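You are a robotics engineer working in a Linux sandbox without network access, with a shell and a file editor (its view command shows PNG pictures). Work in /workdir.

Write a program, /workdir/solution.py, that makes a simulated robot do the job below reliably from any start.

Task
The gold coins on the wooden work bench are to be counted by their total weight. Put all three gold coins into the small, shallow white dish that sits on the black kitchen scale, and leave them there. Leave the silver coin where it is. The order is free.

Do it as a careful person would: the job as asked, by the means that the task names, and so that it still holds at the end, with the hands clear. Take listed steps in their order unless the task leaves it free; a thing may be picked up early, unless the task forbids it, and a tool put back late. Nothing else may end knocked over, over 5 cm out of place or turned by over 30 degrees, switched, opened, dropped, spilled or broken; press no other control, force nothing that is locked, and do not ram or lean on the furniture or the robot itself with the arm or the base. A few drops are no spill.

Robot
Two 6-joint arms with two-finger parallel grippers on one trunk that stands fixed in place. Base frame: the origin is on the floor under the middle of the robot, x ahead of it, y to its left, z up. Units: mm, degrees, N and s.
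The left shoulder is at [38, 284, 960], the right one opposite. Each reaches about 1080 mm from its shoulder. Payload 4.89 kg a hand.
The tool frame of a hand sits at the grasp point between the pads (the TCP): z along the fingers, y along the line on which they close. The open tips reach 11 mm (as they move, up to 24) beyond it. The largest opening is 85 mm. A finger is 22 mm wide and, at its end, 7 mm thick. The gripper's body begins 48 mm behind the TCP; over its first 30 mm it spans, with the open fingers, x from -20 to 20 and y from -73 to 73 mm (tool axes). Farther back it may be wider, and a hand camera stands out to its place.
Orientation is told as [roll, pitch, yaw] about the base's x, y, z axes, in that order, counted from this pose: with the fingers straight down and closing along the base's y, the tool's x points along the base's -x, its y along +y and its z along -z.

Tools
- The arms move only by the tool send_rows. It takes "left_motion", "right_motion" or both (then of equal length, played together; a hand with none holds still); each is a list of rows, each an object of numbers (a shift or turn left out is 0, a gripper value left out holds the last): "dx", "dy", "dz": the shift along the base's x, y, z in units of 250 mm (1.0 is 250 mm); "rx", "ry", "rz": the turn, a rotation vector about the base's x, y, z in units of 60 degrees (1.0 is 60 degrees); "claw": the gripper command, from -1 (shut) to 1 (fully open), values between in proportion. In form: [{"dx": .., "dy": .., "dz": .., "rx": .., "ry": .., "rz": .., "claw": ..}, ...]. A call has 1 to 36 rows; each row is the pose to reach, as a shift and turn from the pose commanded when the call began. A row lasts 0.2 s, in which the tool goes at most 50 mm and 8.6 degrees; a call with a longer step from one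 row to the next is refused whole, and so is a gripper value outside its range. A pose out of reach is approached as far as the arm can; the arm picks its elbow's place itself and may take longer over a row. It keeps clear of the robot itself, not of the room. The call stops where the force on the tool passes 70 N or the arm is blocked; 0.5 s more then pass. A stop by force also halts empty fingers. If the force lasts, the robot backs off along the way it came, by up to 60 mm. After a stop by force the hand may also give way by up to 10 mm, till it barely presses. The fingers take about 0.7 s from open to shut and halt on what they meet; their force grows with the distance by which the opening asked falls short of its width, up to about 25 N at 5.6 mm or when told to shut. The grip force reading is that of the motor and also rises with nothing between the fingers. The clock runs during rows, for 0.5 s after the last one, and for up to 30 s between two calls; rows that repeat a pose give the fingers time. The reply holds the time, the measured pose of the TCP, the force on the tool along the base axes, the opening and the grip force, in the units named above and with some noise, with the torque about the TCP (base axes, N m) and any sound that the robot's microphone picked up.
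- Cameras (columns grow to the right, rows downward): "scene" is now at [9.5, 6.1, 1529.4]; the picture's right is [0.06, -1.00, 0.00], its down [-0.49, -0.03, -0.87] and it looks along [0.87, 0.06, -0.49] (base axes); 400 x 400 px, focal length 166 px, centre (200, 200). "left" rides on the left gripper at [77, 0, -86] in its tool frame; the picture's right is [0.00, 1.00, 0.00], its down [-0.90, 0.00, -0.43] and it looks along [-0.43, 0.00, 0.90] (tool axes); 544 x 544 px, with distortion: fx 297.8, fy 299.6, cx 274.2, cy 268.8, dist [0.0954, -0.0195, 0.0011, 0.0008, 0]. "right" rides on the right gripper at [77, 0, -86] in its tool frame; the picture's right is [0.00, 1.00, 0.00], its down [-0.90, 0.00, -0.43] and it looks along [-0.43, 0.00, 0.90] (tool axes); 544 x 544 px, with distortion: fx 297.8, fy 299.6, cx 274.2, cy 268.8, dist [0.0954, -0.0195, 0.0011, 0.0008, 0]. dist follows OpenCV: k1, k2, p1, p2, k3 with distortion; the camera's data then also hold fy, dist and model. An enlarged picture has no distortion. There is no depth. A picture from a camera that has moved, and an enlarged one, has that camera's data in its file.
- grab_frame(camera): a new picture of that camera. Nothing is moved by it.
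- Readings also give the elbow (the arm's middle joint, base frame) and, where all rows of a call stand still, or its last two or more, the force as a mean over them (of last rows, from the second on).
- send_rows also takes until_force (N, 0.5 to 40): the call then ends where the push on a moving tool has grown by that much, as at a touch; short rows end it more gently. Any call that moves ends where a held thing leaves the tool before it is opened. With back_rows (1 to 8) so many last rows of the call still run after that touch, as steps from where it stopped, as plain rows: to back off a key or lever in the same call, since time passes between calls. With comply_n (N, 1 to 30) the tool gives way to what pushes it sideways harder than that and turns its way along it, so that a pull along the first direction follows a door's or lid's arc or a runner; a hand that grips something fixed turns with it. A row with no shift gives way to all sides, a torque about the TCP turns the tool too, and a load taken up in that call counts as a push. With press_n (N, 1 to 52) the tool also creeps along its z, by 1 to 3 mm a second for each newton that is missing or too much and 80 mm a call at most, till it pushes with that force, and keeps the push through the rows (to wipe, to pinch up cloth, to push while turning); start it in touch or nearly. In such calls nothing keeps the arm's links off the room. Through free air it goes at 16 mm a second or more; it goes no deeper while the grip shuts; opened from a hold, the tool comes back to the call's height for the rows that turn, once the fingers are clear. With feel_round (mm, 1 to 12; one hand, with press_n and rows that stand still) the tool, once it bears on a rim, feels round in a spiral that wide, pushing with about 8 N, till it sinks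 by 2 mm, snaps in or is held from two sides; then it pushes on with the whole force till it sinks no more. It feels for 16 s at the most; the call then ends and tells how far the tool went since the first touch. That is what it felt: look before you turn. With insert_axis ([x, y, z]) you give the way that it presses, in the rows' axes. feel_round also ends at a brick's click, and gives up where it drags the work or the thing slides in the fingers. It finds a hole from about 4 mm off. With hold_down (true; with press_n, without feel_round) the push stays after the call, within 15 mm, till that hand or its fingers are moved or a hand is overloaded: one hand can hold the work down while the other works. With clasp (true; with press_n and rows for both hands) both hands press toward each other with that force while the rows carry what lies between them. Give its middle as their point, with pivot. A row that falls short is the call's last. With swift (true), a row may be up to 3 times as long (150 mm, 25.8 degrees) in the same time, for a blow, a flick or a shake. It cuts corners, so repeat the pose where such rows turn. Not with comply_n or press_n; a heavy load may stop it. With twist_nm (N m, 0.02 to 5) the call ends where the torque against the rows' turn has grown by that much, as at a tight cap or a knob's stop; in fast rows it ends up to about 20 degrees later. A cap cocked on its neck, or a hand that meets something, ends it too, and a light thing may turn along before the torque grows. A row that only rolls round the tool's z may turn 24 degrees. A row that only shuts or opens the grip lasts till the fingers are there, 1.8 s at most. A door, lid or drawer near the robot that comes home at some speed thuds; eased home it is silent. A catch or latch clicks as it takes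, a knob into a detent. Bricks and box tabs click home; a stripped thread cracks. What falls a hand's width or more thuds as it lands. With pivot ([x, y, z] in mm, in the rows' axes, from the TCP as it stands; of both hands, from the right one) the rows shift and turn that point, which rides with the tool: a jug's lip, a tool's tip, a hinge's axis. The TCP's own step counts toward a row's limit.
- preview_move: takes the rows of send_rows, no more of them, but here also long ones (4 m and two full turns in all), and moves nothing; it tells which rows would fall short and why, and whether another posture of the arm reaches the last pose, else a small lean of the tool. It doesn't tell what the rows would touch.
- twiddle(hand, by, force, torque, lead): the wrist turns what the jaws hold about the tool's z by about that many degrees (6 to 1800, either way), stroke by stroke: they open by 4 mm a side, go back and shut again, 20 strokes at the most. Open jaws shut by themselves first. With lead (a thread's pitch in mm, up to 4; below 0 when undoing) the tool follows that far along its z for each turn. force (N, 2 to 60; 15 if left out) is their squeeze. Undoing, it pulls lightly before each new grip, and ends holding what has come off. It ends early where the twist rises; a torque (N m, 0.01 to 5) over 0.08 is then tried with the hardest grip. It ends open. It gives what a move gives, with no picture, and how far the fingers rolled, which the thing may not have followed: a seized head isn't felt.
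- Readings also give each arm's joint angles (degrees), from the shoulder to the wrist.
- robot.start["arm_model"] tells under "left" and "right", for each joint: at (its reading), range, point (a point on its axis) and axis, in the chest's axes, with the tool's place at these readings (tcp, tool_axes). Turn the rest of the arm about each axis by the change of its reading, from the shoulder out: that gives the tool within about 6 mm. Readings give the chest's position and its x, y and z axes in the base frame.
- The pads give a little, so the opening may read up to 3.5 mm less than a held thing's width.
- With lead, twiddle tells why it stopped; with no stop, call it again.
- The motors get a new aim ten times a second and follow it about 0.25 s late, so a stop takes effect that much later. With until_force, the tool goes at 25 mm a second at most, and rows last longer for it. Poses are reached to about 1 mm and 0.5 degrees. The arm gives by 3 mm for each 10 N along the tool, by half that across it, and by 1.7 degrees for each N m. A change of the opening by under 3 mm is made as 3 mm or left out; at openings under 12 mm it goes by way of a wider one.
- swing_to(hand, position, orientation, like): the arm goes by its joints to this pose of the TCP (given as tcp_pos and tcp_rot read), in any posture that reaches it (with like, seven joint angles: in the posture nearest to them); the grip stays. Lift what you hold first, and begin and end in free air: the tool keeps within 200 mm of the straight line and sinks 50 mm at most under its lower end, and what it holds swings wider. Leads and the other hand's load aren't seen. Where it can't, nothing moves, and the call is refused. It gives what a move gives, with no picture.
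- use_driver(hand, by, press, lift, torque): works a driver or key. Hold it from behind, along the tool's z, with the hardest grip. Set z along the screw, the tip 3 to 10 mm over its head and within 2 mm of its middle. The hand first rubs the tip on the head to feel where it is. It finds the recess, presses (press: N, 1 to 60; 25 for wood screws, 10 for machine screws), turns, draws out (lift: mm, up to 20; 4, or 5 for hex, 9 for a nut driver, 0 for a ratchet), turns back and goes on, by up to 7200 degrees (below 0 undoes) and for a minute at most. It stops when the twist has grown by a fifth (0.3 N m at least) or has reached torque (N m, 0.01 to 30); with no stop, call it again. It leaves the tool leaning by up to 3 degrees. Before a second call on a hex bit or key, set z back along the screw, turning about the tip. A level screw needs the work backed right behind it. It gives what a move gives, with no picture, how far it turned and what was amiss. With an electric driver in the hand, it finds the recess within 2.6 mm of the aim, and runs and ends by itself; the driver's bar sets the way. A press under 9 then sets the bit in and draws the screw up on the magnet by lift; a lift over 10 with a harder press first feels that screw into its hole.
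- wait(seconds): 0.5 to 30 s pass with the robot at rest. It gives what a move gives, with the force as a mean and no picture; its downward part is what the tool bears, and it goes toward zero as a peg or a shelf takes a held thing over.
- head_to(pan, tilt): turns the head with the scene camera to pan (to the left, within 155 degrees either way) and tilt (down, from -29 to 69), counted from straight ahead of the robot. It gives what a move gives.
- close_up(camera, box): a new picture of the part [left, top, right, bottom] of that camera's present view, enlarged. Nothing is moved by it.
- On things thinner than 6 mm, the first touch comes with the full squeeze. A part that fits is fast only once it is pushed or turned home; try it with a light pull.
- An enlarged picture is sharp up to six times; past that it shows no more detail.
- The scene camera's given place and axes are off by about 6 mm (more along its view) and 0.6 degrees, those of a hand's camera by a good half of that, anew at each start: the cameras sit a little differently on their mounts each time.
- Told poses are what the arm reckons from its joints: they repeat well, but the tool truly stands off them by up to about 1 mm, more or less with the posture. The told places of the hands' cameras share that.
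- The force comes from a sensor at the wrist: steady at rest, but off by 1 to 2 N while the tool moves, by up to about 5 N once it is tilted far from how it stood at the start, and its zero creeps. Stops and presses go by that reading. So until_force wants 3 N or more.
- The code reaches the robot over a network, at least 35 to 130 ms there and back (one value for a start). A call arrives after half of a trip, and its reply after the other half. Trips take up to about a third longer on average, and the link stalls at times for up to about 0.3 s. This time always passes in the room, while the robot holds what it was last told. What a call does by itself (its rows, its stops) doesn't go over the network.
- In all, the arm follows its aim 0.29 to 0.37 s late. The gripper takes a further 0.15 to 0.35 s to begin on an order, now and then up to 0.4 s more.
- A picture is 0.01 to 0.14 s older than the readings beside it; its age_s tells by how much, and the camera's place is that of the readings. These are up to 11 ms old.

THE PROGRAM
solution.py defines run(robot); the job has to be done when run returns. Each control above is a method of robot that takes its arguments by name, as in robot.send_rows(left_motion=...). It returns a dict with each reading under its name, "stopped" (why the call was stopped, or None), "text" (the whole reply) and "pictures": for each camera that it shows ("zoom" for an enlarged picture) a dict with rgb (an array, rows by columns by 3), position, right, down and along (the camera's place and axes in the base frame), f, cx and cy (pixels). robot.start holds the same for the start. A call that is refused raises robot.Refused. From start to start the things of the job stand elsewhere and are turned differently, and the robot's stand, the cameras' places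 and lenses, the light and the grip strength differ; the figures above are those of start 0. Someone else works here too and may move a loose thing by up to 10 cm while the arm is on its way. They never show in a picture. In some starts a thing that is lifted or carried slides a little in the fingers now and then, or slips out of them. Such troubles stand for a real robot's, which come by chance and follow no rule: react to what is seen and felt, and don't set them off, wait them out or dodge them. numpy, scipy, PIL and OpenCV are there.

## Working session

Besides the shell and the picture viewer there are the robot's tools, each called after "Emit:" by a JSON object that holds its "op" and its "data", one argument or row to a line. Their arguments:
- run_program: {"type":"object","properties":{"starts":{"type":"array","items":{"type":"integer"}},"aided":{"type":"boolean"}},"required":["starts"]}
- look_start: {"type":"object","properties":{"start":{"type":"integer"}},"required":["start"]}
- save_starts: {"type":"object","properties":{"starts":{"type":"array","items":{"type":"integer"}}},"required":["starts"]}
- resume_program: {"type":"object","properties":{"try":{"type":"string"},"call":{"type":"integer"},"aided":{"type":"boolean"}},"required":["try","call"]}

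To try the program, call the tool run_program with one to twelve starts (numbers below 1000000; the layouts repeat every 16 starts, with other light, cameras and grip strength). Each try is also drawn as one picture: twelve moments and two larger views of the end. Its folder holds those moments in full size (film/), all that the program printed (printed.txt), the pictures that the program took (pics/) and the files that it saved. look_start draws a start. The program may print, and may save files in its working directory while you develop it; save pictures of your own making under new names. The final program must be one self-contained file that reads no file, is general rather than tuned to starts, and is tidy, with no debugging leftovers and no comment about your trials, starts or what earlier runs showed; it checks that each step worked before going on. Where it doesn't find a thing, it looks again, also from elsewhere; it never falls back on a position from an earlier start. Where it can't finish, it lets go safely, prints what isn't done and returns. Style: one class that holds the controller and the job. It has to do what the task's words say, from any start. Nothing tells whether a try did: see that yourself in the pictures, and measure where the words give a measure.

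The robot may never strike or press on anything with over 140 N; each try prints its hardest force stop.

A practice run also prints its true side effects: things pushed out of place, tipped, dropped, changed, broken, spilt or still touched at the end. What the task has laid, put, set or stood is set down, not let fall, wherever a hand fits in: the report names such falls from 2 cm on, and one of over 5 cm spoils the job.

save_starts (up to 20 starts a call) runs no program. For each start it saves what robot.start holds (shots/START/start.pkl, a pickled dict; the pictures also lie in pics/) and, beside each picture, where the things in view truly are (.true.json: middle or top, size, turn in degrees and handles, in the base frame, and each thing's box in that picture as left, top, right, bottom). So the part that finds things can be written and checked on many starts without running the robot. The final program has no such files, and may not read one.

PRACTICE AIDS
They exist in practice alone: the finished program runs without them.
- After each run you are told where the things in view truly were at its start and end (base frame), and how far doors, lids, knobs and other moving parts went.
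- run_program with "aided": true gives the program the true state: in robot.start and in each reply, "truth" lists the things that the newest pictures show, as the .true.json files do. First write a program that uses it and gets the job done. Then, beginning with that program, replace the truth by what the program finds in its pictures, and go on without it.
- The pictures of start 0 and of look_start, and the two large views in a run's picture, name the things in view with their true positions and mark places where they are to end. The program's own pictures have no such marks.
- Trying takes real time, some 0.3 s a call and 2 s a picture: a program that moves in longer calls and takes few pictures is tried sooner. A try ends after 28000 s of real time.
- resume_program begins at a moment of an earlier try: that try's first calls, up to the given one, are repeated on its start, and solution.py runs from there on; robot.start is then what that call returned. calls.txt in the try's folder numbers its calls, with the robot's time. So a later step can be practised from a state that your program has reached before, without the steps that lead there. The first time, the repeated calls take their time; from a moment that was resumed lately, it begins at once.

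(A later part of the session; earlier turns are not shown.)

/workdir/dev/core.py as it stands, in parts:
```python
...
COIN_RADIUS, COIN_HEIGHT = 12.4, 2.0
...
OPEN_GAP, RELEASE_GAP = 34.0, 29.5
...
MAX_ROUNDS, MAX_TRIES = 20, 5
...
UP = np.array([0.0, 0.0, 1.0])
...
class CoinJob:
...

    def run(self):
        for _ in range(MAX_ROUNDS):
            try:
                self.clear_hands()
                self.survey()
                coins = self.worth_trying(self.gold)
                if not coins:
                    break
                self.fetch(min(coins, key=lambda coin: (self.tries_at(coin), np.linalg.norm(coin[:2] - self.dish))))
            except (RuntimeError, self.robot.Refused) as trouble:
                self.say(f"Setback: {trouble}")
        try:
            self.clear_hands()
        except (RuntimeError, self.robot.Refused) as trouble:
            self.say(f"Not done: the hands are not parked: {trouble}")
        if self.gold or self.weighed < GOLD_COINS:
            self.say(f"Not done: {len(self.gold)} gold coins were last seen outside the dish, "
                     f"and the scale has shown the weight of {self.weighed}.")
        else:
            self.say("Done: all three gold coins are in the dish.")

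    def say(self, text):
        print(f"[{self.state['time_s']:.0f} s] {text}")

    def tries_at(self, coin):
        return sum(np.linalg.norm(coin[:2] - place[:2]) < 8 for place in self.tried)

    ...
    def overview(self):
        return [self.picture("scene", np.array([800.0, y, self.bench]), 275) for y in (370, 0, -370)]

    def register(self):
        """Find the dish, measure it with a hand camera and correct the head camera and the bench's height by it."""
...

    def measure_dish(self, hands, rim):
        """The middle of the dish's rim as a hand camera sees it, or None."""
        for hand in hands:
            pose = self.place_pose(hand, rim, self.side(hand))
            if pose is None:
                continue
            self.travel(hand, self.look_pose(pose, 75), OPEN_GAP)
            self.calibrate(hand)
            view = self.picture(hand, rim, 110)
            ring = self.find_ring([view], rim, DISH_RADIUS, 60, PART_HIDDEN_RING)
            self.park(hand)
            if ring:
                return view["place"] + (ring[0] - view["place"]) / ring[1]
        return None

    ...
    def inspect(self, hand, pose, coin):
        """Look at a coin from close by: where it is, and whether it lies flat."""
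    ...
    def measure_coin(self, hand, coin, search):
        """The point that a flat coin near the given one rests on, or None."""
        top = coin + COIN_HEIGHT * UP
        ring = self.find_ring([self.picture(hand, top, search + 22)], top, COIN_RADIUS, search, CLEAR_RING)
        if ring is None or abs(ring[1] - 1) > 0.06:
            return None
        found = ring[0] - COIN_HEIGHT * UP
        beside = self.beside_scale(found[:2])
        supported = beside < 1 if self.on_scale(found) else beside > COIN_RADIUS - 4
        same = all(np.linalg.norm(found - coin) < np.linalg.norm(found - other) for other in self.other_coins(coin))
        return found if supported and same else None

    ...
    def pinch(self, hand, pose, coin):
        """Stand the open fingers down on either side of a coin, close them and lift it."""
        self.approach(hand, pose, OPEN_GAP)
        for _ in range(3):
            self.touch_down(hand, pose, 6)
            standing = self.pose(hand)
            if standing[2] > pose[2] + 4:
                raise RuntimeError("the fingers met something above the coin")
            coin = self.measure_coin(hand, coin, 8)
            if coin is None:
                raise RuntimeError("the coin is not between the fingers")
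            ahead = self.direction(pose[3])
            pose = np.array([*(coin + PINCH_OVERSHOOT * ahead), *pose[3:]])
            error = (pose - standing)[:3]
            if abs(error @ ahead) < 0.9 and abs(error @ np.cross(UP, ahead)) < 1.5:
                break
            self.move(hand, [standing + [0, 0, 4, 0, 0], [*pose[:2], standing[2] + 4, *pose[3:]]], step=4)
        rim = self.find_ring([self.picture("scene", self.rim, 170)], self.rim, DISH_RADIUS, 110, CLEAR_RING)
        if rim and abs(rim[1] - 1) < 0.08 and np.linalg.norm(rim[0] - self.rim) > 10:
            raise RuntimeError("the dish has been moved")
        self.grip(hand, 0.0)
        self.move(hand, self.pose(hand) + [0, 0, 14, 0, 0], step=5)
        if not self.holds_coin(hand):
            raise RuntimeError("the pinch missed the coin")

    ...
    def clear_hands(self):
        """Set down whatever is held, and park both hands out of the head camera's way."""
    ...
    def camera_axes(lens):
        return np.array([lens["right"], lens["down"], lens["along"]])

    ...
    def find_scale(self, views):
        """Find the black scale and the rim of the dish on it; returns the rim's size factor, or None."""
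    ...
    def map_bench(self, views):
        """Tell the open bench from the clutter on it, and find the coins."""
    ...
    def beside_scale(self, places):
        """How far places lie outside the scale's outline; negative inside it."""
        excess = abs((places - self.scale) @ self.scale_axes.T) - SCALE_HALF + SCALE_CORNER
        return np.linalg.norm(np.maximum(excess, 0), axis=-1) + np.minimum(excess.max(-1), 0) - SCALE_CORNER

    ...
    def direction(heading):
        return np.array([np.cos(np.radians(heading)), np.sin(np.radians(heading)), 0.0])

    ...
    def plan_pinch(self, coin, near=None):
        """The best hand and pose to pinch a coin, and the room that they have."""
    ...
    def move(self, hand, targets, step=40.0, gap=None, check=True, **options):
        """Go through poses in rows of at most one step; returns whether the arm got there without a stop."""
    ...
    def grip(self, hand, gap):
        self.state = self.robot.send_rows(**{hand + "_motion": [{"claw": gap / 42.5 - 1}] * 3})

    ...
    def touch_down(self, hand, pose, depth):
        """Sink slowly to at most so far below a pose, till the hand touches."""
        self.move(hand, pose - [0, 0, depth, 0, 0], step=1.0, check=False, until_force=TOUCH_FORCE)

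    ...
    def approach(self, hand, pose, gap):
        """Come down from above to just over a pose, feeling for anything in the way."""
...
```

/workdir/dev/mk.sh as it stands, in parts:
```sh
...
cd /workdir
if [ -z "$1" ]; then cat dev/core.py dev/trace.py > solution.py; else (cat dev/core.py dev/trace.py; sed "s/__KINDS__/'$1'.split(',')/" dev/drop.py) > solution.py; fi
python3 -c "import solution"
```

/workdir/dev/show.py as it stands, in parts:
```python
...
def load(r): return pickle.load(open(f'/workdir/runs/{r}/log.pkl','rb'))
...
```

Emit:
{"op": "resume_program", "data": {
  "try": "021_start111",
  "call": 25,
  "aided": true
}}

```text
start 111: the program ran to its end; ended at 43 s after 4 calls; force stops 0; side effects: coin is still touched; picture: runs/022_start111/film.png
truly, at the start (base frame, mm): coin middle [753.0, -80.0, 801.0], turned 15.0 degrees; cake dish top [870.0, 41.0, 822.0], turned -90.0 degrees; coin middle [779.0, 188.0, 801.0], turned -175.0 degrees; coin middle [869.0, -114.0, 801.0], turned -174.0 degrees; coin middle [790.0, 311.0, 801.0], turned -90.0 degrees; stiff noodle dough bar middle [950.0, 410.0, 821.0], turned -86.0 degrees
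truly, at the end (base frame, mm): coin middle [753.0, -80.0, 801.0], turned 15.0 degrees; cake dish top [870.0, 41.0, 822.0], turned -90.0 degrees; coin middle [779.0, 188.0, 801.0], turned -175.0 degrees; coin middle [870.0, -114.0, 801.0], turned -172.0 degrees; kitchen scale tare button middle [764.0, -14.0, 819.0], slid to -0.0 (shut 0.0, open 2.0); sauce dish middle [870.0, 41.0, 830.0], turned -90.0 degrees; kitchen scale middle [850.0, 41.0, 809.0], turned -90.0 degrees; takeaway cup middle [980.0, -290.0, 848.0], turned -90.0 degrees; cup sealer power switch middle [1077.0, -105.0, 817.0], turned to -10.0 degrees (shut -10.0, open 10.0); tea spoon drawer middle [846.0, 50.0, 667.0], slid to 0.0 (shut 0.0, open 328.0); takeaway cup middle [980.0, -390.0, 848.0], turned -90.0 degrees; clip drawer middle [846.0, -378.0, 667.0], slid to 0.0 (shut 0.0, open 328.0); takeaway cup middle [1070.0, -340.0, 848.0], turned -90.0 degrees; cup sealer lever middle [1175.0, -150.0, 1033.0], turned to -0.0 degrees (shut 0.0, open 44.0); cup sealer middle [1227.0, -150.0, 887.0], turned -90.0 degrees; sesame mill drawer middle [1244.0, 50.0, 835.0], slid to 0.0 (shut 0.0, open 74.0)
truly, parts that move: kitchen scale tare button slides from 0 (shut) to 2 (open) mm: -0 at the start, -0 to -0 on the way, -0 at the end; tea spoon drawer slides from 0 (shut) to 328 (open) mm: 0 at the start, 0 to 0 on the way, 0 at the end; cup sealer power switch turns from -10 (shut) to 10 (open) degrees: -10 at the start, -10 to -10 on the way, -10 at the end; cake press lever turns from 0 (shut) to 44 (open) degrees: -0 at the start, -0 to -0 on the way, -0 at the end; clip drawer slides from 0 (shut) to 328 (open) mm: 0 at the start, 0 to 0 on the way, 0 at the end; cup sealer lever turns from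 0 (shut) to 44 (open) degrees: -0 at the start, -0 to -0 on the way, -0 at the end; sesame mill drawer slides from 0 (shut) to 74 (open) mm: 0 at the start, 0 to 0 on the way, 0 at the end
6.06 times; it has an f, cx and cy of its own
[('coin', [753.0, -80.0, 801.0], 0), ('coin', [779.0, 188.0, 801.0], 0), ('coin', [869.0, -114.0, 801.0], 0), ('coin', [790.0, 311.0, 801.0], 0)]
time_s: 42.9
left_tcp_pos: [438.9, 399.8, 1103.1]
left_tcp_rot: [0.0, 0.0, 0.1]
left_force: [-0.2, -0.6, -0.4]
left_mean force: [-0.23, -0.57, -0.09]
left_wrist_torque: [0.09, -0.05, -0.02]
left_finger_gap: 85.1
left_finger_force: 0.0
left_joint angles: [-17.6, -18.7, 0.0, 111.3, 92.6, 90.0, -17.5]
left_elbow: [-67.8, 371.8, 1362.1]
right_tcp_pos: [863.1, -127.3, 821.2]
right_tcp_rot: [-0.1, 59.7, -115.0]
right_force: [1.8, 1.1, 2.3]
right_mean force: [1.87, 1.01, 1.69]
right_wrist_torque: [-0.15, 0.07, 0.1]
right_finger_gap: 24.4
right_finger_force: 33.9
right_joint angles: [-2.5, 58.8, 0.0, 79.2, 171.2, 37.1, 129.4]
right_elbow: [423.8, -428.9, 1180.1]
right joints allow a turn about the tool's z of: [40.0, -300.0]
chest position: [-0.1, -0.2, 960.0]
chest axes: [[1.0, 0.0, 0.0], [0.0, 1.0, 0.0], [0.0, 0.0, 1.0]]
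head pan, tilt: [0.0, 41.9]
[('coin', [753.0, -80.0, 801.0], 0), ('coin', [779.0, 188.0, 801.0], 0), ('coin', [870.0, -114.0, 801.0], 0), ('coin', [790.0, 311.0, 801.0], 0)]
[('coin', [753.0, -80.0, 801.0], 0), ('coin', [779.0, 188.0, 801.0], 0), ('coin', [870.0, -114.0, 801.0], 0)]
```

```bash
cd /workdir && cat > solution.py <<'E'
def run(robot):
    print(robot.start["text"][:1100])
    for k in range(2):
        for cam in ("right", "scene"):
            r = robot.grab_frame(camera=cam)
            T = r["truth"]; T = T["things"] if isinstance(T, dict) else T
            print([(t["name"], t.get("centre"), t.get("tilt")) for t in T if t["name"] == "coin"])
        robot.wait(seconds=1)
E
```

```text
(no output)
```

Emit:
{"op": "resume_program", "data": {
  "try": "021_start111",
  "call": 26,
  "aided": true
}}

```text
start 111: the program ran to its end; ended at 46 s after 6 calls; force stops 0; side effects: none; picture: runs/023_start111/film.png
truly, at the start (base frame, mm): coin middle [753.0, -80.0, 801.0], turned 15.0 degrees; cake dish top [870.0, 41.0, 822.0], turned -90.0 degrees; coin middle [779.0, 188.0, 801.0], turned -175.0 degrees; coin middle [869.0, -114.0, 801.0], turned -174.0 degrees; coin middle [790.0, 311.0, 801.0], turned -90.0 degrees; stiff noodle dough bar middle [950.0, 410.0, 821.0], turned -86.0 degrees
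truly, at the end (base frame, mm): coin middle [753.0, -80.0, 801.0], turned 15.0 degrees; cake dish top [870.0, 41.0, 822.0], turned -90.0 degrees; coin middle [779.0, 188.0, 801.0], turned -175.0 degrees; coin middle [903.0, -22.0, 801.0], turned 67.0 degrees; kitchen scale tare button middle [764.0, -14.0, 819.0], slid to -0.0 (shut 0.0, open 2.0); sauce dish middle [870.0, 41.0, 830.0], turned -90.0 degrees; kitchen scale middle [850.0, 41.0, 809.0], turned -90.0 degrees; takeaway cup middle [980.0, -290.0, 848.0], turned -90.0 degrees; tea spoon drawer middle [846.0, 50.0, 667.0], slid to 0.0 (shut 0.0, open 328.0); takeaway cup middle [980.0, -390.0, 848.0], turned -90.0 degrees; clip drawer middle [846.0, -378.0, 667.0], slid to 0.0 (shut 0.0, open 328.0); takeaway cup middle [1070.0, -340.0, 848.0], turned -90.0 degrees; cup sealer lever middle [1175.0, -150.0, 1033.0], turned to -0.0 degrees (shut 0.0, open 44.0); cup sealer middle [1227.0, -150.0, 887.0], turned -90.0 degrees; sesame mill drawer middle [1244.0, 50.0, 835.0], slid to 0.0 (shut 0.0, open 74.0); coin middle [790.0, 311.0, 801.0], turned -90.0 degrees
truly, parts that move: kitchen scale tare button slides from 0 (shut) to 2 (open) mm: -0 at the start, -0 to -0 on the way, -0 at the end; tea spoon drawer slides from 0 (shut) to 328 (open) mm: 0 at the start, 0 to 0 on the way, 0 at the end; clip drawer slides from 0 (shut) to 328 (open) mm: 0 at the start, 0 to 0 on the way, 0 at the end; cup sealer lever turns from 0 (shut) to 44 (open) degrees: -0 at the start, -0 to -0 on the way, -0 at the end; sesame mill drawer slides from 0 (shut) to 74 (open) mm: 0 at the start, 0 to 0 on the way, 0 at the end
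time_s: 42.4
left_tcp_pos: [438.9, 399.8, 1103.1]
left_tcp_rot: [0.0, 0.0, 0.1]
left_force: [-0.2, -0.7, -0.1]
left_mean force: [-0.22, -0.56, -0.1]
left_wrist_torque: [0.12, -0.05, -0.02]
left_finger_gap: 85.1
left_finger_force: 0.0
left_joint angles: [-17.6, -18.7, 0.0, 111.3, 92.6, 90.0, -17.5]
left_elbow: [-67.8, 372.1, 1361.8]
right_tcp_pos: [862.7, -127.4, 821.1]
right_tcp_rot: [0.7, 59.9, -114.4]
right_force: [1.3, 0.5, 1.8]
right_mean force: [1.41, 0.86, 1.66]
right_wrist_torque: [-0.1, 0.09, 0.12]
right_finger_gap: 0.0
right_finger_force: 27.8
right_joint angles: [-2.5, 58.9, 0.0, 79.3, 171.8, 37.1, 129.4]
right_elbow: [424.0, -428.9, 1179.2]
right joints allow a turn about the tool's z of: [40.0, -300.0]
chest position: [-0.1, -0.2, 960.0]
chest axes: [[1.0, 0.0, 0.0], [0.0, 1.0, 0.0], [0.0, 0.0, 1.0]]
head pan, tilt: [0.0, 41.9]
stopped in row 3 (right hand): the held thing left the tool; the commanded pose is now the measured one
[('coin', [753.0, -80.0, 801.0], 0), ('coin', [779.0, 188.0, 801.0], 0), ('coin', [903.0, -22.0, 801.0], 0), ('coin', [790.0, 311.0, 801.0], 0)]
[('coin', [753.0, -80.0, 801.0], 0), ('coin', [779.0, 188.0, 801.0], 0), ('coin', [903.0, -22.0, 801.0], 0), ('coin', [790.0, 311.0, 801.0], 0)]
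[('coin', [753.0, -80.0, 801.0], 0), ('coin', [779.0, 188.0, 801.0], 0), ('coin', [903.0, -22.0, 801.0], 0), ('coin', [790.0, 311.0, 801.0], 0)]
[('coin', [753.0, -80.0, 801.0], 0), ('coin', [779.0, 188.0, 801.0], 0), ('coin', [903.0, -22.0, 801.0], 0), ('coin', [790.0, 311.0, 801.0], 0)]
```

```bash
cd /workdir && python3 - <<'E'
s=open('dev/core.py').read()
def rep(a,b):
    global s
    assert s.count(a)==1,(s.count(a),a)
    s=s.replace(a,b)
rep('''            if standing[2] > pose[2] + 4:
                raise RuntimeError("the fingers met something above the coin")
            coin = self.measure_coin(hand, coin, 8)
''','''            rise = standing[2] - pose[2]
            self.raise_bench(rise)
            coin = self.measure_coin(hand, coin + rise * UP, 10)
''')
rep('''    def measure_dish(self''','''    def raise_bench(self, rise):
        """Take over what a touch tells of the bench's height; the head camera's map goes with it."""
        self.bench += rise
        self.offsets["scene"] += self.camera_axes(self.head) @ (rise * UP)

    def measure_dish(self''')
rep("beside > COIN_RADIUS - 4","beside > 2")
rep('''    def run(self):
        for _ in range(MAX_ROUNDS):''','''    def run(self):
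        setbacks = 0
        for _ in range(MAX_ROUNDS):''')
rep('''np.linalg.norm(coin[:2] - self.dish))))
            except (RuntimeError, self.robot.Refused) as trouble:
                self.say(f"Setback: {trouble}")
''','''np.linalg.norm(coin[:2] - self.dish))))
                setbacks = 0
            except (RuntimeError, self.robot.Refused) as trouble:
                self.say(f"Setback: {trouble}")
                setbacks += 1
                if setbacks % 3 == 0:
                    self.head, self.calibrated = None, set()
''')
open('dev/core.py','w').write(s)
E
cat > dev/sweep.py <<'E'

import os, json
class Sweep(CoinJob):
    def truth(self, cam):
        T = self.robot.grab_frame(camera=cam)['truth']; T = T['things'] if isinstance(T, dict) else T
        return [t for t in T if t['name'] == 'coin']
    def close(self, hand, mode):
        for gap in mode: self.grip(hand, gap)
    def trials(self, N):
        rng = np.random.default_rng(int.from_bytes(os.urandom(4), 'little')); n = 0
        for _ in range(25):
            if n >= N: break
            try:
                self.clear_hands(); self.set_down = self.weighed = 3
                if self.head is None: self.register()
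                V = self.overview(); self.find_scale(V); self.map_bench(V)
                G = [g for g in self.gold if self.beside_scale(g[:2]) > 35 and self.tries_at(g) < 2]
                if not G: break
                coin = max(G, key=lambda g: min(self.plan_pinch(g)[2], 25) + rng.random())
                hand, pose, _ = self.plan_pinch(coin); self.tried.append(coin)
                coin, flat = self.inspect(hand, pose, coin); base = pose.copy()
                pose[:3] = coin; self.approach(hand, pose, OPEN_GAP)
                while n < N:
                    o = rng.uniform(*RANGE); mode = MODES[rng.integers(len(MODES))]
                    h = base[3] + rng.uniform(-11, 11); ahead = self.direction(h); side = np.cross(UP, ahead)
                    pose = np.array([*(coin + o * ahead + rng.uniform(-1.2, 1.2) * side), h, base[4]])
                    self.move(hand, [self.pose(hand) + [0, 0, 3, 0, 0], pose + [0, 0, 3.5, 0, 0]], step=5)
                    self.touch_down(hand, pose, 5); st = self.pose(hand); f0 = self.state[hand + '_force']
                    c0 = self.measure_coin(hand, np.append(coin[:2], st[2]), 10)
                    if c0 is None: break
                    size = self.last_ring[2]
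                    self.close(hand, mode); g1 = self.state[hand + '_finger_gap']; ff = self.state[hand + '_finger_force']
                    ok = self.move(hand, self.pose(hand) + [0, 0, 8, 0, 0], step=5, check=False); up = self.pose(hand)
                    g2 = self.state[hand + '_finger_gap']
                    c1 = self.measure_coin(hand, c0 + (up[2] - st[2]) * UP, 10)
                    rec = dict(mode=mode, lean=base[4], o=(st[:3] - c0) @ ahead, lat=(st[:3] - c0) @ side, z=st[2], size=size, g1=g1, g2=g2, ff=ff, ok=ok,
                               o1=None if c1 is None else (up[:3] - c1) @ ahead, size1=self.last_ring[2], t=self.state['time_s'], h=h, hand=hand, fz=f0[2])
                    self.move(hand, [*up[:2], st[2] + 1.0, *up[3:]], step=5, check=False); self.grip(hand, OPEN_GAP)
                    c2 = self.measure_coin(hand, c0, 12); rec['moved'] = None if c2 is None else (c2 - c0) @ ahead
                    if c2 is None:
                        T = sorted(self.truth('scene') + self.truth(hand), key=lambda t: np.linalg.norm(t['centre'][:2] - c0[:2]))
                        rec['lost'] = [[round(float((t['centre'] - c0) @ v)) for v in (ahead, side)] for t in T[:1]]
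                    self.recs.append(rec); n += 1
                    if c2 is None: break
                    coin = c2
            except (RuntimeError, self.robot.Refused) as e: self.recs.append({'err': str(e)[:80]})
def run(robot):
    job = Sweep(robot); job.recs = []
    try: job.trials(COUNT)
    finally: json.dump(job.recs, open('recs.json', 'w'), default=float)
E
(cat dev/core.py dev/sweep.py; echo "RANGE=(-1.5,4.5); MODES=[[0.0],[19.0],[22.5]]; COUNT=45") > solution.py; python3 -c "import solution"
```

```text
(no output)
```

Emit:
{"op": "run_program", "data": {
  "starts": [111,104,117,106,114,125,116,143],
  "aided": true
}}

```text
start 111: the program ran to its end; ended at 506 s after 462 calls; force stops 0; side effects: none; picture: runs/024_start111/film.png
truly, at the start (base frame, mm): coin middle [753.0, -80.0, 801.0], turned 15.0 degrees; cake dish top [870.0, 41.0, 822.0], turned -90.0 degrees; coin middle [779.0, 188.0, 801.0], turned -175.0 degrees; coin middle [869.0, -114.0, 801.0], turned -174.0 degrees; coin middle [790.0, 311.0, 801.0], turned -90.0 degrees; stiff noodle dough bar middle [950.0, 410.0, 821.0], turned -86.0 degrees
truly, at the end (base frame, mm): coin middle [759.0, -99.0, 801.0], turned 32.0 degrees; cake dish top [870.0, 41.0, 822.0], turned -90.0 degrees; coin middle [764.0, 211.0, 801.0], turned 111.0 degrees; coin middle [917.0, -122.0, 801.0], turned 172.0 degrees; kitchen scale tare button middle [764.0, -14.0, 819.0], slid to -0.0 (shut 0.0, open 2.0); kitchen scale middle [850.0, 41.0, 809.0], turned -90.0 degrees; sauce dish middle [870.0, 41.0, 830.0], turned -90.0 degrees; tea spoon drawer middle [846.0, 50.0, 667.0], slid to 0.0 (shut 0.0, open 328.0); takeaway cup middle [980.0, -290.0, 848.0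], turned -90.0 degrees; clip drawer middle [846.0, -378.0, 667.0], slid to 0.0 (shut 0.0, open 328.0); cup sealer power switch middle [1077.0, -105.0, 817.0], turned to -10.0 degrees (shut -10.0, open 10.0); takeaway cup middle [980.0, -390.0, 848.0], turned -90.0 degrees; takeaway cup middle [1070.0, -340.0, 848.0], turned -90.0 degrees; coin middle [790.0, 311.0, 801.0], turned -90.0 degrees
truly, parts that move: kitchen scale tare button slides from 0 (shut) to 2 (open) mm: -0 at the start, -0 to -0 on the way, -0 at the end; tea spoon drawer slides from 0 (shut) to 328 (open) mm: 0 at the start, 0 to 0 on the way, 0 at the end; cup sealer power switch turns from -10 (shut) to 10 (open) degrees: -10 at the start, -10 to -10 on the way, -10 at the end; cake press lever turns from 0 (shut) to 44 (open) degrees: -0 at the start, -0 to -0 on the way, -0 at the end; pastry tool drawer slides from 0 (shut) to 328 (open) mm: 0 at the start, 0 to 0 on the way, 0 at the end; clip drawer slides from 0 (shut) to 328 (open) mm: 0 at the start, 0 to 0 on the way, 0 at the end; cup sealer lever turns from 0 (shut) to 44 (open) degrees: -0 at the start, -0 to -0 on the way, -0 at the end; sesame mill drawer slides from 0 (shut) to 74 (open) mm: 0 at the start, 0 to 0 on the way, 0 at the end

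start 104: the program ran to its end; ended at 515 s after 471 calls; force stops 0; side effects: none; picture: runs/024_start104/film.png
truly, at the start (base frame, mm): coin middle [680.0, -232.0, 801.0], turned 164.0 degrees; cake dish top [870.0, 17.0, 822.0], turned -90.0 degrees; coin middle [714.0, 136.0, 801.0], turned -113.0 degrees; coin middle [847.0, -326.0, 801.0], turned 124.0 degrees
truly, at the end (base frame, mm): coin middle [715.0, -254.0, 801.0], turned 170.0 degrees; cake dish top [870.0, 17.0, 822.0], turned -90.0 degrees; coin middle [714.0, 136.0, 801.0], turned -113.0 degrees; coin middle [902.0, -423.0, 801.0], turned -173.0 degrees; clip drawer middle [846.0, -428.0, 667.0], slid to 0.0 (shut 0.0, open 328.0); takeaway cup middle [980.0, -340.0, 848.0], turned -90.0 degrees; kitchen scale middle [850.0, 17.0, 809.0], turned -90.0 degrees; sauce dish middle [870.0, 17.0, 830.0], turned -90.0 degrees; tea spoon drawer middle [846.0, 0.0, 667.0], slid to 0.0 (shut 0.0, open 328.0); takeaway cup middle [980.0, -440.0, 848.0], turned -90.0 degrees; takeaway cup middle [1070.0, -390.0, 848.0], turned -90.0 degrees
truly, parts that move: tea spoon drawer slides from 0 (shut) to 328 (open) mm: 0 at the start, 0 to 0 on the way, 0 at the end; cup sealer power switch turns from -10 (shut) to 10 (open) degrees: -10 at the start, -10 to -10 on the way, -10 at the end; cup sealer lever turns from 0 (shut) to 44 (open) degrees: -0 at the start, -0 to -0 on the way, -0 at the end; cake press lever turns from 0 (shut) to 44 (open) degrees: -0 at the start, -0 to -0 on the way, -0 at the end; sesame mill drawer slides from 0 (shut) to 74 (open) mm: 0 at the start, 0 to 0 on the way, 0 at the end; kitchen scale tare button slides from 0 (shut) to 2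 (open) mm: -0 at the start, -0 to -0 on the way, -0 at the end; clip drawer slides from 0 (shut) to 328 (open) mm: 0 at the start, 0 to 0 on the way, 0 at the end

start 117: the program ran to its end; ended at 467 s after 438 calls; force stops 0; side effects: none; picture: runs/024_start117/film.png
truly, at the start (base frame, mm): coin middle [731.0, -49.0, 801.0], turned 149.0 degrees; cake dish top [920.0, 7.0, 822.0], turned -90.0 degrees; coin middle [754.0, 133.0, 801.0], turned -126.0 degrees; coin middle [860.0, -223.0, 801.0], turned -100.0 degrees; coin middle [840.0, 277.0, 801.0], turned -90.0 degrees; kitchen scale tare button middle [814.0, -48.0, 819.0], slid to -0.0 (shut 0.0, open 2.0); kitchen scale middle [900.0, 7.0, 809.0], turned -90.0 degrees; sauce dish middle [920.0, 7.0, 830.0], turned -90.0 degrees
truly, at the end (base frame, mm): coin middle [729.0, -73.0, 801.0], turned 134.0 degrees; cake dish top [920.0, 7.0, 822.0], turned -90.0 degrees; coin middle [770.0, 119.0, 801.0], turned -119.0 degrees; coin middle [860.0, -223.0, 801.0], turned -100.0 degrees; kitchen scale tare button middle [814.0, -48.0, 819.0], slid to -0.0 (shut 0.0, open 2.0); kitchen scale middle [900.0, 7.0, 809.0], turned -90.0 degrees; sauce dish middle [920.0, 7.0, 830.0], turned -90.0 degrees; tea spoon drawer middle [896.0, 0.0, 667.0], slid to 0.0 (shut 0.0, open 328.0); coin middle [840.0, 277.0, 801.0], turned -90.0 degrees; takeaway cup middle [1030.0, -340.0, 848.0], turned -90.0 degrees; cup sealer power switch middle [1126.0, -155.0, 817.0], turned to -10.0 degrees (shut -10.0, open 10.0); clip drawer middle [896.0, -428.0, 667.0], slid to 0.0 (shut 0.0, open 328.0)
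truly, parts that move: kitchen scale tare button slides from 0 (shut) to 2 (open) mm: -0 at the start, -0 to -0 on the way, -0 at the end; tea spoon drawer slides from 0 (shut) to 328 (open) mm: 0 at the start, 0 to 0 on the way, 0 at the end; cup sealer power switch turns from -10 (shut) to 10 (open) degrees: -10 at the start, -10 to -10 on the way, -10 at the end; cake press lever turns from 0 (shut) to 44 (open) degrees: -0 at the start, -0 to -0 on the way, -0 at the end; cup sealer lever turns from 0 (shut) to 44 (open) degrees: -0 at the start, -0 to -0 on the way, -0 at the end; pastry tool drawer slides from 0 (shut) to 328 (open) mm: 0 at the start, 0 to 0 on the way, 0 at the end; clip drawer slides from 0 (shut) to 328 (open) mm: 0 at the start, 0 to 0 on the way, 0 at the end

start 106: the program ran to its end; ended at 493 s after 471 calls; force stops 0; side effects: none; picture: runs/024_start106/film.png
truly, at the start (base frame, mm): coin middle [751.0, -210.0, 801.0], turned -78.0 degrees; cake dish top [920.0, 38.0, 822.0], turned -90.0 degrees; coin middle [850.0, 221.0, 801.0], turned -113.0 degrees; coin middle [896.0, -262.0, 801.0], turned -165.0 degrees; coin middle [840.0, 308.0, 801.0], turned -90.0 degrees
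truly, at the end (base frame, mm): coin middle [729.0, -178.0, 801.0], turned -71.0 degrees; cake dish top [920.0, 38.0, 822.0], turned -90.0 degrees; coin middle [850.0, 221.0, 801.0], turned -113.0 degrees; coin middle [887.0, -258.0, 801.0], turned 171.0 degrees; takeaway cup middle [1030.0, -390.0, 848.0], turned -90.0 degrees; kitchen scale tare button middle [814.0, -17.0, 819.0], slid to -0.0 (shut 0.0, open 2.0); tea spoon drawer middle [896.0, -50.0, 667.0], slid to 0.0 (shut 0.0, open 328.0); clip drawer middle [896.0, -478.0, 667.0], slid to 0.0 (shut 0.0, open 328.0); kitchen scale middle [900.0, 38.0, 809.0], turned -90.0 degrees; takeaway cup middle [1030.0, -490.0, 848.0], turned -90.0 degrees; sauce dish middle [920.0, 38.0, 830.0], turned -90.0 degrees; takeaway cup middle [1120.0, -440.0, 848.0], turned -90.0 degrees; cup sealer lever middle [1225.0, -250.0, 1033.0], turned to -0.0 degrees (shut 0.0, open 44.0); cup sealer middle [1277.0, -250.0, 887.0], turned -90.0 degrees
truly, parts that move: kitchen scale tare button slides from 0 (shut) to 2 (open) mm: -0 at the start, -0 to -0 on the way, -0 at the end; tea spoon drawer slides from 0 (shut) to 328 (open) mm: 0 at the start, 0 to 0 on the way, 0 at the end; cup sealer power switch turns from -10 (shut) to 10 (open) degrees: -10 at the start, -10 to -10 on the way, -10 at the end; cake press lever turns from 0 (shut) to 44 (open) degrees: -0 at the start, -0 to -0 on the way, -0 at the end; clip drawer slides from 0 (shut) to 328 (open) mm: 0 at the start, 0 to 0 on the way, 0 at the end; cup sealer lever turns from 0 (shut) to 44 (open) degrees: -0 at the start, -0 to -0 on the way, -0 at the end; sesame mill drawer slides from 0 (shut) to 74 (open) mm: 0 at the start, 0 to 0 on the way, 0 at the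 end

start 114: the program ran to its end; ended at 549 s after 482 calls; force stops 0; side effects: none; picture: runs/024_start114/film.png
truly, at the start (base frame, mm): coin middle [745.0, -63.0, 801.0], turned 90.0 degrees; cake dish top [870.0, 149.0, 822.0], turned -90.0 degrees; coin middle [739.0, 386.0, 801.0], turned -33.0 degrees; coin middle [869.0, -95.0, 801.0], turned 131.0 degrees
truly, at the end (base frame, mm): cake dish top [870.0, 149.0, 822.0], turned -90.0 degrees; coin middle [967.0, -161.0, 801.0], turned 68.0 degrees; cup sealer power switch middle [1077.0, -155.0, 817.0], turned to -10.0 degrees (shut -10.0, open 10.0); takeaway cup middle [980.0, -340.0, 848.0], turned -90.0 degrees; tea spoon drawer middle [846.0, 0.0, 667.0], slid to 0.0 (shut 0.0, open 328.0); takeaway cup middle [1070.0, -390.0, 848.0], turned -90.0 degrees; takeaway cup middle [980.0, -440.0, 848.0], turned -90.0 degrees; cup sealer middle [1227.0, -200.0, 887.0], turned -90.0 degrees; cup sealer lever middle [1175.0, -200.0, 1033.0], turned to -0.0 degrees (shut 0.0, open 44.0); sauce dish middle [870.0, 149.0, 830.0], turned -90.0 degrees; kitchen scale middle [850.0, 149.0, 809.0], turned -90.0 degrees; sesame mill drawer middle [1244.0, 0.0, 835.0], slid to 0.0 (shut 0.0, open 74.0); clip drawer middle [846.0, -428.0, 667.0], slid to 0.0 (shut 0.0, open 328.0); sesame mill middle [1270.0, 0.0, 865.0], turned -90.0 degrees; sesame mill crank middle [1270.0, -56.0, 978.0], turned to -0.0 degrees (shut 0.0, open 360.0); mung bean cake press middle [1205.0, 170.0, 850.0], turned -90.0 degrees
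truly, parts that move: kitchen scale tare button slides from 0 (shut) to 2 (open) mm: -0 at the start, -0 to -0 on the way, -0 at the end; tea spoon drawer slides from 0 (shut) to 328 (open) mm: 0 at the start, 0 to 0 on the way, 0 at the end; cake press lever turns from 0 (shut) to 44 (open) degrees: -0 at the start, -0 to -0 on the way, -0 at the end; pastry tool drawer slides from 0 (shut) to 328 (open) mm: 0 at the start, 0 to 0 on the way, 0 at the end; cup sealer power switch turns from -10 (shut) to 10 (open) degrees: -10 at the start, -10 to -10 on the way, -10 at the end; clip drawer slides from 0 (shut) to 328 (open) mm: 0 at the start, 0 to 0 on the way, 0 at the end; cup sealer lever turns from 0 (shut) to 44 (open) degrees: -0 at the start, -0 to -0 on the way, -0 at the end; sesame mill drawer slides from 0 (shut) to 74 (open) mm: 0 at the start, 0 to 0 on the way, 0 at the end

start 125: the program ran to its end; ended at 629 s after 462 calls; force stops 0; side effects: none; picture: runs/024_start125/film.png
truly, at the start (base frame, mm): coin middle [822.0, -180.0, 801.0], turned 111.0 degrees; cake dish top [870.0, 76.0, 822.0], turned -90.0 degrees; coin middle [703.0, 203.0, 801.0], turned -149.0 degrees; coin middle [838.0, -268.0, 801.0], turned 141.0 degrees; kitchen scale tare button middle [764.0, 21.0, 819.0], slid to -0.0 (shut 0.0, open 2.0); coin middle [790.0, 346.0, 801.0], turned -90.0 degrees
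truly, at the end (base frame, mm): cake dish top [870.0, 76.0, 822.0], turned -90.0 degrees; coin middle [728.0, 201.0, 801.0], turned 152.0 degrees; coin middle [790.0, 346.0, 801.0], turned -90.0 degrees; kitchen scale middle [850.0, 76.0, 809.0], turned -90.0 degrees; sauce dish middle [870.0, 76.0, 830.0], turned -90.0 degrees; stiff noodle dough bar middle [950.0, 310.0, 821.0], turned -86.0 degrees; pastry tool drawer middle [846.0, 378.0, 667.0], slid to 0.0 (shut 0.0, open 328.0); stiff noodle dough bar middle [1005.0, 310.0, 821.0], turned -91.0 degrees; pastry board middle [1020.0, 305.0, 806.0], turned -90.0 degrees; tea spoon drawer middle [846.0, -50.0, 667.0], slid to 0.0 (shut 0.0, open 328.0); chilled bean paste portion middle [1080.0, 280.0, 828.0], turned -90.0 degrees; chilled bean paste portion middle [1080.0, 330.0, 828.0], turned -90.0 degrees
truly, parts that move: kitchen scale tare button slides from 0 (shut) to 2 (open) mm: -0 at the start, -0 to -0 on the way, -0 at the end; tea spoon drawer slides from 0 (shut) to 328 (open) mm: 0 at the start, 0 to 0 on the way, 0 at the end; cup sealer power switch turns from -10 (shut) to 10 (open) degrees: -10 at the start, -10 to -10 on the way, -10 at the end; cake press lever turns from 0 (shut) to 44 (open) degrees: -0 at the start, -0 to -0 on the way, -0 at the end; clip drawer slides from 0 (shut) to 328 (open) mm: 0 at the start, 0 to 0 on the way, 0 at the end; cup sealer lever turns from 0 (shut) to 44 (open) degrees: -0 at the start, -0 to -0 on the way, -0 at the end; sesame mill drawer slides from 0 (shut) to 74 (open) mm: 0 at the start, 0 to 0 on the way, 0 at the end; pastry tool drawer slides from 0 (shut) to 328 (open) mm: 0 at the start, 0 to 0 on the way, 0 at the end

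start 116: the program ran to its end; ended at 506 s after 449 calls; force stops 0; side effects: none; picture: runs/024_start116/film.png
truly, at the start (base frame, mm): coin middle [613.0, -113.0, 801.0], turned 10.0 degrees; cake dish top [752.0, 50.0, 822.0], turned -90.0 degrees; coin middle [736.0, 271.0, 801.0], turned -165.0 degrees; coin middle [786.0, -209.0, 801.0], turned 67.0 degrees; coin middle [672.0, 320.0, 801.0], turned -90.0 degrees; sauce dish middle [752.0, 50.0, 830.0], turned -90.0 degrees; kitchen scale tare button middle [646.0, -5.0, 819.0], slid to -0.0 (shut 0.0, open 2.0); kitchen scale middle [732.0, 50.0, 809.0], turned -90.0 degrees; stiff noodle dough bar middle [900.0, 360.0, 821.0], turned -86.0 degrees
truly, at the end (base frame, mm): coin middle [613.0, -113.0, 801.0], turned 10.0 degrees; cake dish top [752.0, 50.0, 822.0], turned -90.0 degrees; coin middle [722.0, 262.0, 801.0], turned 164.0 degrees; coin middle [672.0, 320.0, 801.0], turned -90.0 degrees; kitchen scale middle [732.0, 50.0, 809.0], turned -90.0 degrees; sauce dish middle [752.0, 50.0, 830.0], turned -90.0 degrees; stiff noodle dough bar middle [900.0, 360.0, 821.0], turned -86.0 degrees; pastry tool drawer middle [796.0, 428.0, 667.0], slid to 0.0 (shut 0.0, open 328.0); stiff noodle dough bar middle [955.0, 360.0, 821.0], turned -91.0 degrees; kitchen scale tare button middle [646.0, -5.0, 819.0], slid to -0.0 (shut 0.0, open 2.0); pastry board middle [970.0, 355.0, 806.0], turned -90.0 degrees; tea spoon drawer middle [796.0, 0.0, 667.0], slid to 0.0 (shut 0.0, open 328.0); chilled bean paste portion middle [1030.0, 330.0, 828.0], turned -90.0 degrees; chilled bean paste portion middle [1030.0, 380.0, 828.0], turned -90.0 degrees; cake press lever middle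 [1126.0, 170.0, 977.0], turned to -0.0 degrees (shut 0.0, open 44.0)
truly, parts that move: kitchen scale tare button slides from 0 (shut) to 2 (open) mm: -0 at the start, -0 to -0 on the way, -0 at the end; tea spoon drawer slides from 0 (shut) to 328 (open) mm: 0 at the start, 0 to 0 on the way, 0 at the end; cup sealer power switch turns from -10 (shut) to 10 (open) degrees: -10 at the start, -10 to -10 on the way, -10 at the end; cake press lever turns from 0 (shut) to 44 (open) degrees: -0 at the start, -0 to -0 on the way, -0 at the end; clip drawer slides from 0 (shut) to 328 (open) mm: 0 at the start, 0 to 0 on the way, 0 at the end; cup sealer lever turns from 0 (shut) to 44 (open) degrees: -0 at the start, -0 to -0 on the way, -0 at the end; pastry tool drawer slides from 0 (shut) to 328 (open) mm: 0 at the start, 0 to 0 on the way, 0 at the end; noodle press crank turns from 0 (shut) to 360 (open) degrees: 0 at the start, 0 to 0 on the way, 0 at the end

start 143: the program ran to its end; ended at 591 s after 462 calls; force stops 0; side effects: none; picture: runs/024_start143/film.png
truly, at the start (base frame, mm): coin middle [753.0, -80.0, 801.0], turned 15.0 degrees; cake dish top [870.0, 41.0, 822.0], turned -90.0 degrees; coin middle [779.0, 188.0, 801.0], turned -175.0 degrees; coin middle [869.0, -114.0, 801.0], turned -174.0 degrees; coin middle [790.0, 311.0, 801.0], turned -90.0 degrees; kitchen scale tare button middle [764.0, -14.0, 819.0], slid to -0.0 (shut 0.0, open 2.0); sauce dish middle [870.0, 41.0, 830.0], turned -90.0 degrees; kitchen scale middle [850.0, 41.0, 809.0], turned -90.0 degrees; stiff noodle dough bar middle [950.0, 410.0, 821.0], turned -86.0 degrees
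truly, at the end (base frame, mm): coin middle [753.0, -80.0, 801.0], turned 15.0 degrees; cake dish top [870.0, 41.0, 822.0], turned -90.0 degrees; coin middle [764.0, 138.0, 801.0], turned 61.0 degrees; coin middle [881.0, -124.0, 801.0], turned -170.0 degrees; kitchen scale tare button middle [764.0, -14.0, 819.0], slid to -0.0 (shut 0.0, open 2.0); sauce dish middle [870.0, 41.0, 830.0], turned -90.0 degrees; kitchen scale middle [850.0, 41.0, 809.0], turned -90.0 degrees; takeaway cup middle [980.0, -290.0, 848.0], turned -90.0 degrees; cup sealer power switch middle [1077.0, -105.0, 817.0], turned to -10.0 degrees (shut -10.0, open 10.0); tea spoon drawer middle [846.0, 50.0, 667.0], slid to 0.0 (shut 0.0, open 328.0); takeaway cup middle [980.0, -390.0, 848.0], turned -90.0 degrees; takeaway cup middle [1070.0, -340.0, 848.0], turned -90.0 degrees; clip drawer middle [846.0, -378.0, 667.0], slid to 0.0 (shut 0.0, open 328.0); cup sealer lever middle [1175.0, -150.0, 1033.0], turned to -0.0 degrees (shut 0.0, open 44.0); cup sealer middle [1227.0, -150.0, 887.0], turned -90.0 degrees; sesame mill drawer middle [1244.0, 50.0, 835.0], slid to 0.0 (shut 0.0, open 74.0)
truly, parts that move: kitchen scale tare button slides from 0 (shut) to 2 (open) mm: -0 at the start, -0 to -0 on the way, -0 at the end; tea spoon drawer slides from 0 (shut) to 328 (open) mm: 0 at the start, 0 to 0 on the way, 0 at the end; cake press lever turns from 0 (shut) to 44 (open) degrees: -0 at the start, -0 to -0 on the way, -0 at the end; cup sealer lever turns from 0 (shut) to 44 (open) degrees: -0 at the start, -0 to -0 on the way, -0 at the end; pastry tool drawer slides from 0 (shut) to 328 (open) mm: 0 at the start, 0 to 0 on the way, 0 at the end; clip drawer slides from 0 (shut)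 to 328 (open) mm: 0 at the start, 0 to 0 on the way, 0 at the end; sesame mill drawer slides from 0 (shut) to 74 (open) mm: 0 at the start, 0 to 0 on the way, 0 at the end; cup sealer power switch turns from -10 (shut) to 10 (open) degrees: -10 at the start, -10 to -10 on the way, -10 at the end
```

```bash
cd /workdir && cat > dev/t_sweep.py <<'E'
import sys,glob,json,numpy as np
import matplotlib; matplotlib.use('Agg')
E
python3 -c "import matplotlib" 2>&1; cat > dev/t_sweep.py <<'E'
import sys,glob,json,numpy as np
R=[]
for f in sorted(glob.glob('/workdir/runs/'+sys.argv[1]+'/recs.json')):
    for r in json.load(open(f)):
        if 'err' in r: print(f.split('/')[-2],r['err'])
        else: r['run']=f.split('/')[-2][-3:]; R.append(r)
print(len(R))
edges=eval(sys.argv[2]) if len(sys.argv)>2 else [-3,-1,-.3,.4,1,1.6,2.2,3,3.7,6]
for mode in sorted({str(r['mode']) for r in R}):
    print('mode',mode)
    for a,b in zip(edges,edges[1:]):
        S=[r for r in R if str(r['mode'])==mode and a<=r['o']<b]
        if not S: continue
        held=[r for r in S if r['g2']>23.3 and r['o1'] is not None]
        sh=[r['o']-r['o1'] for r in held]
        print(f"  o {a:4}..{b:4} n {len(S):2} held {len(held):2} shift {np.mean(sh) if sh else 0:5.2f} sd {np.std(sh) if sh else 0:4.2f} ff {np.mean([r['ff'] for r in held]) if sh else 0:4.1f} fails",[(r['run'],round(r['o'],1),r['g1'],r['g2'],None if r['moved'] is None else round(r['moved']),r.get('lost',[''])[0]) for r in S if r not in held])
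E
python3 dev/t_sweep.py '024_*'
```

```text
Traceback (most recent call last):
  File "<string>", line 1, in <module>
    import matplotlib
ModuleNotFoundError: No module named 'matplotlib'
360
mode [0.0]
  o   -3..  -1 n  7 held  6 shift  0.07 sd 0.21 ff 30.4 fails [('125', -1.4, 0.0, 0.0, None, [24, -1])]
  o   -1..-0.3 n 10 held  7 shift  0.23 sd 0.49 ff 27.8 fails [('104', -0.7, 0.0, 0.0, None, [56, -6]), ('117', -0.6, 0.0, 0.0, 14, ''), ('143', -0.9, 24.1, 0.0, None, [34, -3])]
  o -0.3.. 0.4 n 16 held 15 shift -0.05 sd 0.38 ff 33.2 fails [('116', -0.0, 0.0, 0.0, None, [109, -34])]
  o  0.4..   1 n 17 held 16 shift  0.07 sd 0.29 ff 35.9 fails [('114', 0.9, 0.0, 0.0, None, [97, -3])]
  o    1.. 1.6 n  9 held  9 shift  0.12 sd 0.21 ff 36.8 fails []
  o  1.6.. 2.2 n 12 held 12 shift  0.12 sd 0.32 ff 36.3 fails []
  o  2.2..   3 n 18 held 16 shift  0.13 sd 0.21 ff 31.3 fails [('125', 2.7, 24.3, 0.0, None, [-6, -14]), ('143', 2.8, 24.8, 24.8, -1, '')]
  o    3.. 3.7 n 14 held  8 shift  0.12 sd 0.17 ff 30.8 fails [('106', 3.3, 24.3, 0.0, None, [-9, -19]), ('106', 3.2, 0.0, 0.0, -3, ''), ('106', 3.2, 24.3, 0.0, None, [-3, -25]), ('111', 3.5, 0.0, 0.0, None, [0, -26]), ('114', 3.0, 24.8, 0.0, None, [-4, -30]), ('125', 3.6, 0.0, 0.0, -11, '')]
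  o  3.7..   6 n 22 held 13 shift -0.10 sd 0.44 ff 30.6 fails [('106', 4.0, 0.0, 0.0, None, [-19, -1]), ('106', 3.9, 24.0, 0.0, None, [-2, 23]), ('111', 4.7, 0.0, 0.0, None, [-26, 0]), ('114', 4.0, 0.0, 0.0, None, [67, 4]), ('116', 4.0, 0.0, 0.0, -11, ''), ('117', 3.7, 0.0, 0.0, None, [-1, -25]), ('125', 3.9, 0.0, 0.0, None, [-4, 15]), ('143', 5.4, 24.1, 0.0, None, [-3, -18]), ('143', 4.1, 24.5, 0.0, -4, '')]
mode [19.0]
  o   -3..  -1 n  6 held  5 shift -0.16 sd 0.51 ff 20.1 fails [('111', -1.6, 18.9, 18.9, 13, '')]
  o   -1..-0.3 n 11 held 10 shift -0.02 sd 0.35 ff 18.7 fails [('114', -0.8, 20.0, 20.0, 14, '')]
  o -0.3.. 0.4 n 13 held 10 shift -0.01 sd 0.48 ff 21.4 fails [('104', -0.2, 18.7, 18.7, None, [34, -3]), ('114', -0.3, 18.8, 18.8, None, [18, 1]), ('114', 0.1, 18.3, 18.3, None, [33, 0])]
  o  0.4..   1 n  9 held  8 shift -0.08 sd 0.26 ff 21.2 fails [('114', 0.8, 24.4, 24.4, 0, '')]
  o    1.. 1.6 n 10 held 10 shift -0.15 sd 0.22 ff 19.6 fails []
  o  1.6.. 2.2 n 15 held 15 shift -0.11 sd 0.31 ff 20.8 fails []
  o  2.2..   3 n 11 held 10 shift -0.10 sd 0.29 ff 21.5 fails [('114', 2.7, 24.8, 24.8, 0, '')]
  o    3.. 3.7 n 11 held  9 shift -0.04 sd 0.35 ff 21.3 fails [('106', 3.5, 24.0, 17.3, -3, ''), ('125', 3.6, 19.8, 19.2, -4, '')]
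  o  3.7..   6 n 22 held 14 shift  0.04 sd 0.24 ff 22.7 fails [('106', 4.5, 18.4, 18.9, -7, ''), ('111', 4.8, 18.9, 18.9, None, [-14, -3]), ('114', 4.0, 23.9, 16.8, -2, ''), ('114', 3.8, 24.4, 24.4, 0, ''), ('114', 4.4, 16.4, 19.6, -3, ''), ('116', 3.8, 20.2, 19.1, -5, ''), ('125', 4.6, 19.5, 19.2, -3, ''), ('143', 4.9, 24.5, 13.6, None, [-1, 10])]
mode [22.5]
  o   -3..  -1 n 13 held  6 shift  0.11 sd 0.15 ff  4.9 fails [('104', -1.4, 23.1, 23.1, 1, ''), ('104', -1.4, 24.0, 22.9, 1, ''), ('114', -1.2, 22.8, 22.8, 6, ''), ('114', -1.0, 32.3, 22.8, 0, ''), ('116', -1.1, 24.1, 22.3, None, [36, 3]), ('117', -1.1, 27.6, 28.5, 0, ''), ('143', -1.2, 24.1, 22.8, 2, '')]
  o   -1..-0.3 n 15 held 13 shift  0.00 sd 0.36 ff 11.8 fails [('104', -0.5, 22.4, 22.4, None, [42, 1]), ('114', -0.6, 24.4, 24.4, 0, '')]
  o -0.3.. 0.4 n  9 held  7 shift -0.08 sd 0.24 ff 11.8 fails [('104', -0.1, 18.7, 22.9, None, [25, 4]), ('114', 0.1, 23.9, 20.9, 1, '')]
  o  0.4..   1 n 18 held 16 shift -0.03 sd 0.31 ff 14.6 fails [('114', 0.6, 24.4, 24.4, 0, ''), ('114', 0.9, 24.8, 24.8, 0, '')]
  o    1.. 1.6 n 10 held 10 shift -0.07 sd 0.24 ff 14.2 fails []
  o  1.6.. 2.2 n 14 held 12 shift  0.07 sd 0.24 ff 14.3 fails [('106', 1.9, 24.8, 21.9, 0, ''), ('114', 1.8, 24.8, 24.8, 0, '')]
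  o  2.2..   3 n 22 held 21 shift -0.05 sd 0.25 ff 16.2 fails [('106', 3.0, 24.3, 16.7, -4, '')]
  o    3.. 3.7 n 14 held 11 shift -0.17 sd 0.29 ff 13.8 fails [('114', 3.5, 24.8, 24.8, 0, ''), ('114', 3.4, 24.8, 24.8, 1, ''), ('125', 3.5, 25.0, 22.4, 0, '')]
  o  3.7..   6 n 12 held 10 shift -0.22 sd 0.31 ff  9.0 fails [('114', 3.9, 23.9, 18.3, -3, ''), ('125', 3.8, 24.3, 22.1, -1, '')]
```

```bash
cd /workdir && python3 - <<'E'
import glob,json,re,numpy as np
np.set_printoptions(suppress=True,precision=2)
R=[dict(r,run=f.split('/')[-2][-3:]) for f in sorted(glob.glob('runs/024_*/recs.json')) for r in json.load(open(f)) if 'err' not in r]
print('late',[(r['run'],r['mode'],r['g1'],r['g2']) for r in R if r['g1']>25.2])
for run in sorted({r['run'] for r in R}):
    S=[r for r in R if r['run']==run]; print(run,'z',np.percentile([r['z'] for r in S],[0,50,100]),'size',np.percentile([r['size'] for r in S],[0,50,100]),'fz',np.percentile([r['fz'] for r in S],[0,50,100]),'lean',{r['lean'] for r in S},'sd(o-o1)',np.std([r['o']-r['o1'] for r in S if r['o1'] is not None and r['g2']>23.5]).round(2))
E=[]
for f in glob.glob('runs/0[12]*/notes.txt'):
    for l in open(f):
        m=re.search(r'touch \w+ aim \[(.*?)\] at \[(.*?)\]',l)
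        if m:
            a,b=(np.array(x.split(),float) for x in m.groups())
            if a[4]>53: h=np.radians(a[3]); E.append([(b-a)[:2]@[np.cos(h),np.sin(h)],(b-a)[:2]@[-np.sin(h),np.cos(h)]])
print(len(E),np.mean(E,0),np.std(E,0),np.percentile(E,[0,5,95,100],axis=0))
E
```

```text
late [('114', [22.5], 32.3, 22.8), ('117', [22.5], 27.6, 28.5), ('117', [22.5], 25.5, 24.0)]
104 z [799.55 799.8  800.15] size [0.99 1.   1.  ] fz [1.2 2.3 3. ] lean {60.0} sd(o-o1) 0.31
106 z [799.67 800.   800.2 ] size [1.   1.   1.01] fz [-1.7 -0.9 -0.2] lean {60.0} sd(o-o1) 0.27
111 z [799.4  799.63 800.05] size [0.99 1.   1.03] fz [0.8 1.3 2. ] lean {60.0} sd(o-o1) 0.37
114 z [799.52 799.83 800.25] size [0.99 0.99 1.  ] fz [-1.2 -0.1  0.8] lean {60.0} sd(o-o1) 0.27
116 z [799.47 799.73 800.15] size [0.98 0.99 1.  ] fz [-0.3  0.2  1. ] lean {60.0} sd(o-o1) 0.26
117 z [798.95 800.15 800.37] size [0.99 0.99 1.  ] fz [0.1 2.7 3.9] lean {60.0} sd(o-o1) 0.32
125 z [797.7  799.67 800.15] size [0.99 0.99 1.01] fz [-0.8  2.   3.5] lean {60.0} sd(o-o1) 0.33
143 z [799.18 799.5  800.22] size [0.99 1.01 1.03] fz [-0.2  1.4  2.5] lean {60.0} sd(o-o1) 0.3
174 [-0.06 -0.02] [0.32 0.34] [[-1.   -1.  ]
 [-0.62 -0.6 ]
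 [ 0.47  0.6 ]
 [ 0.88  0.86]]
```

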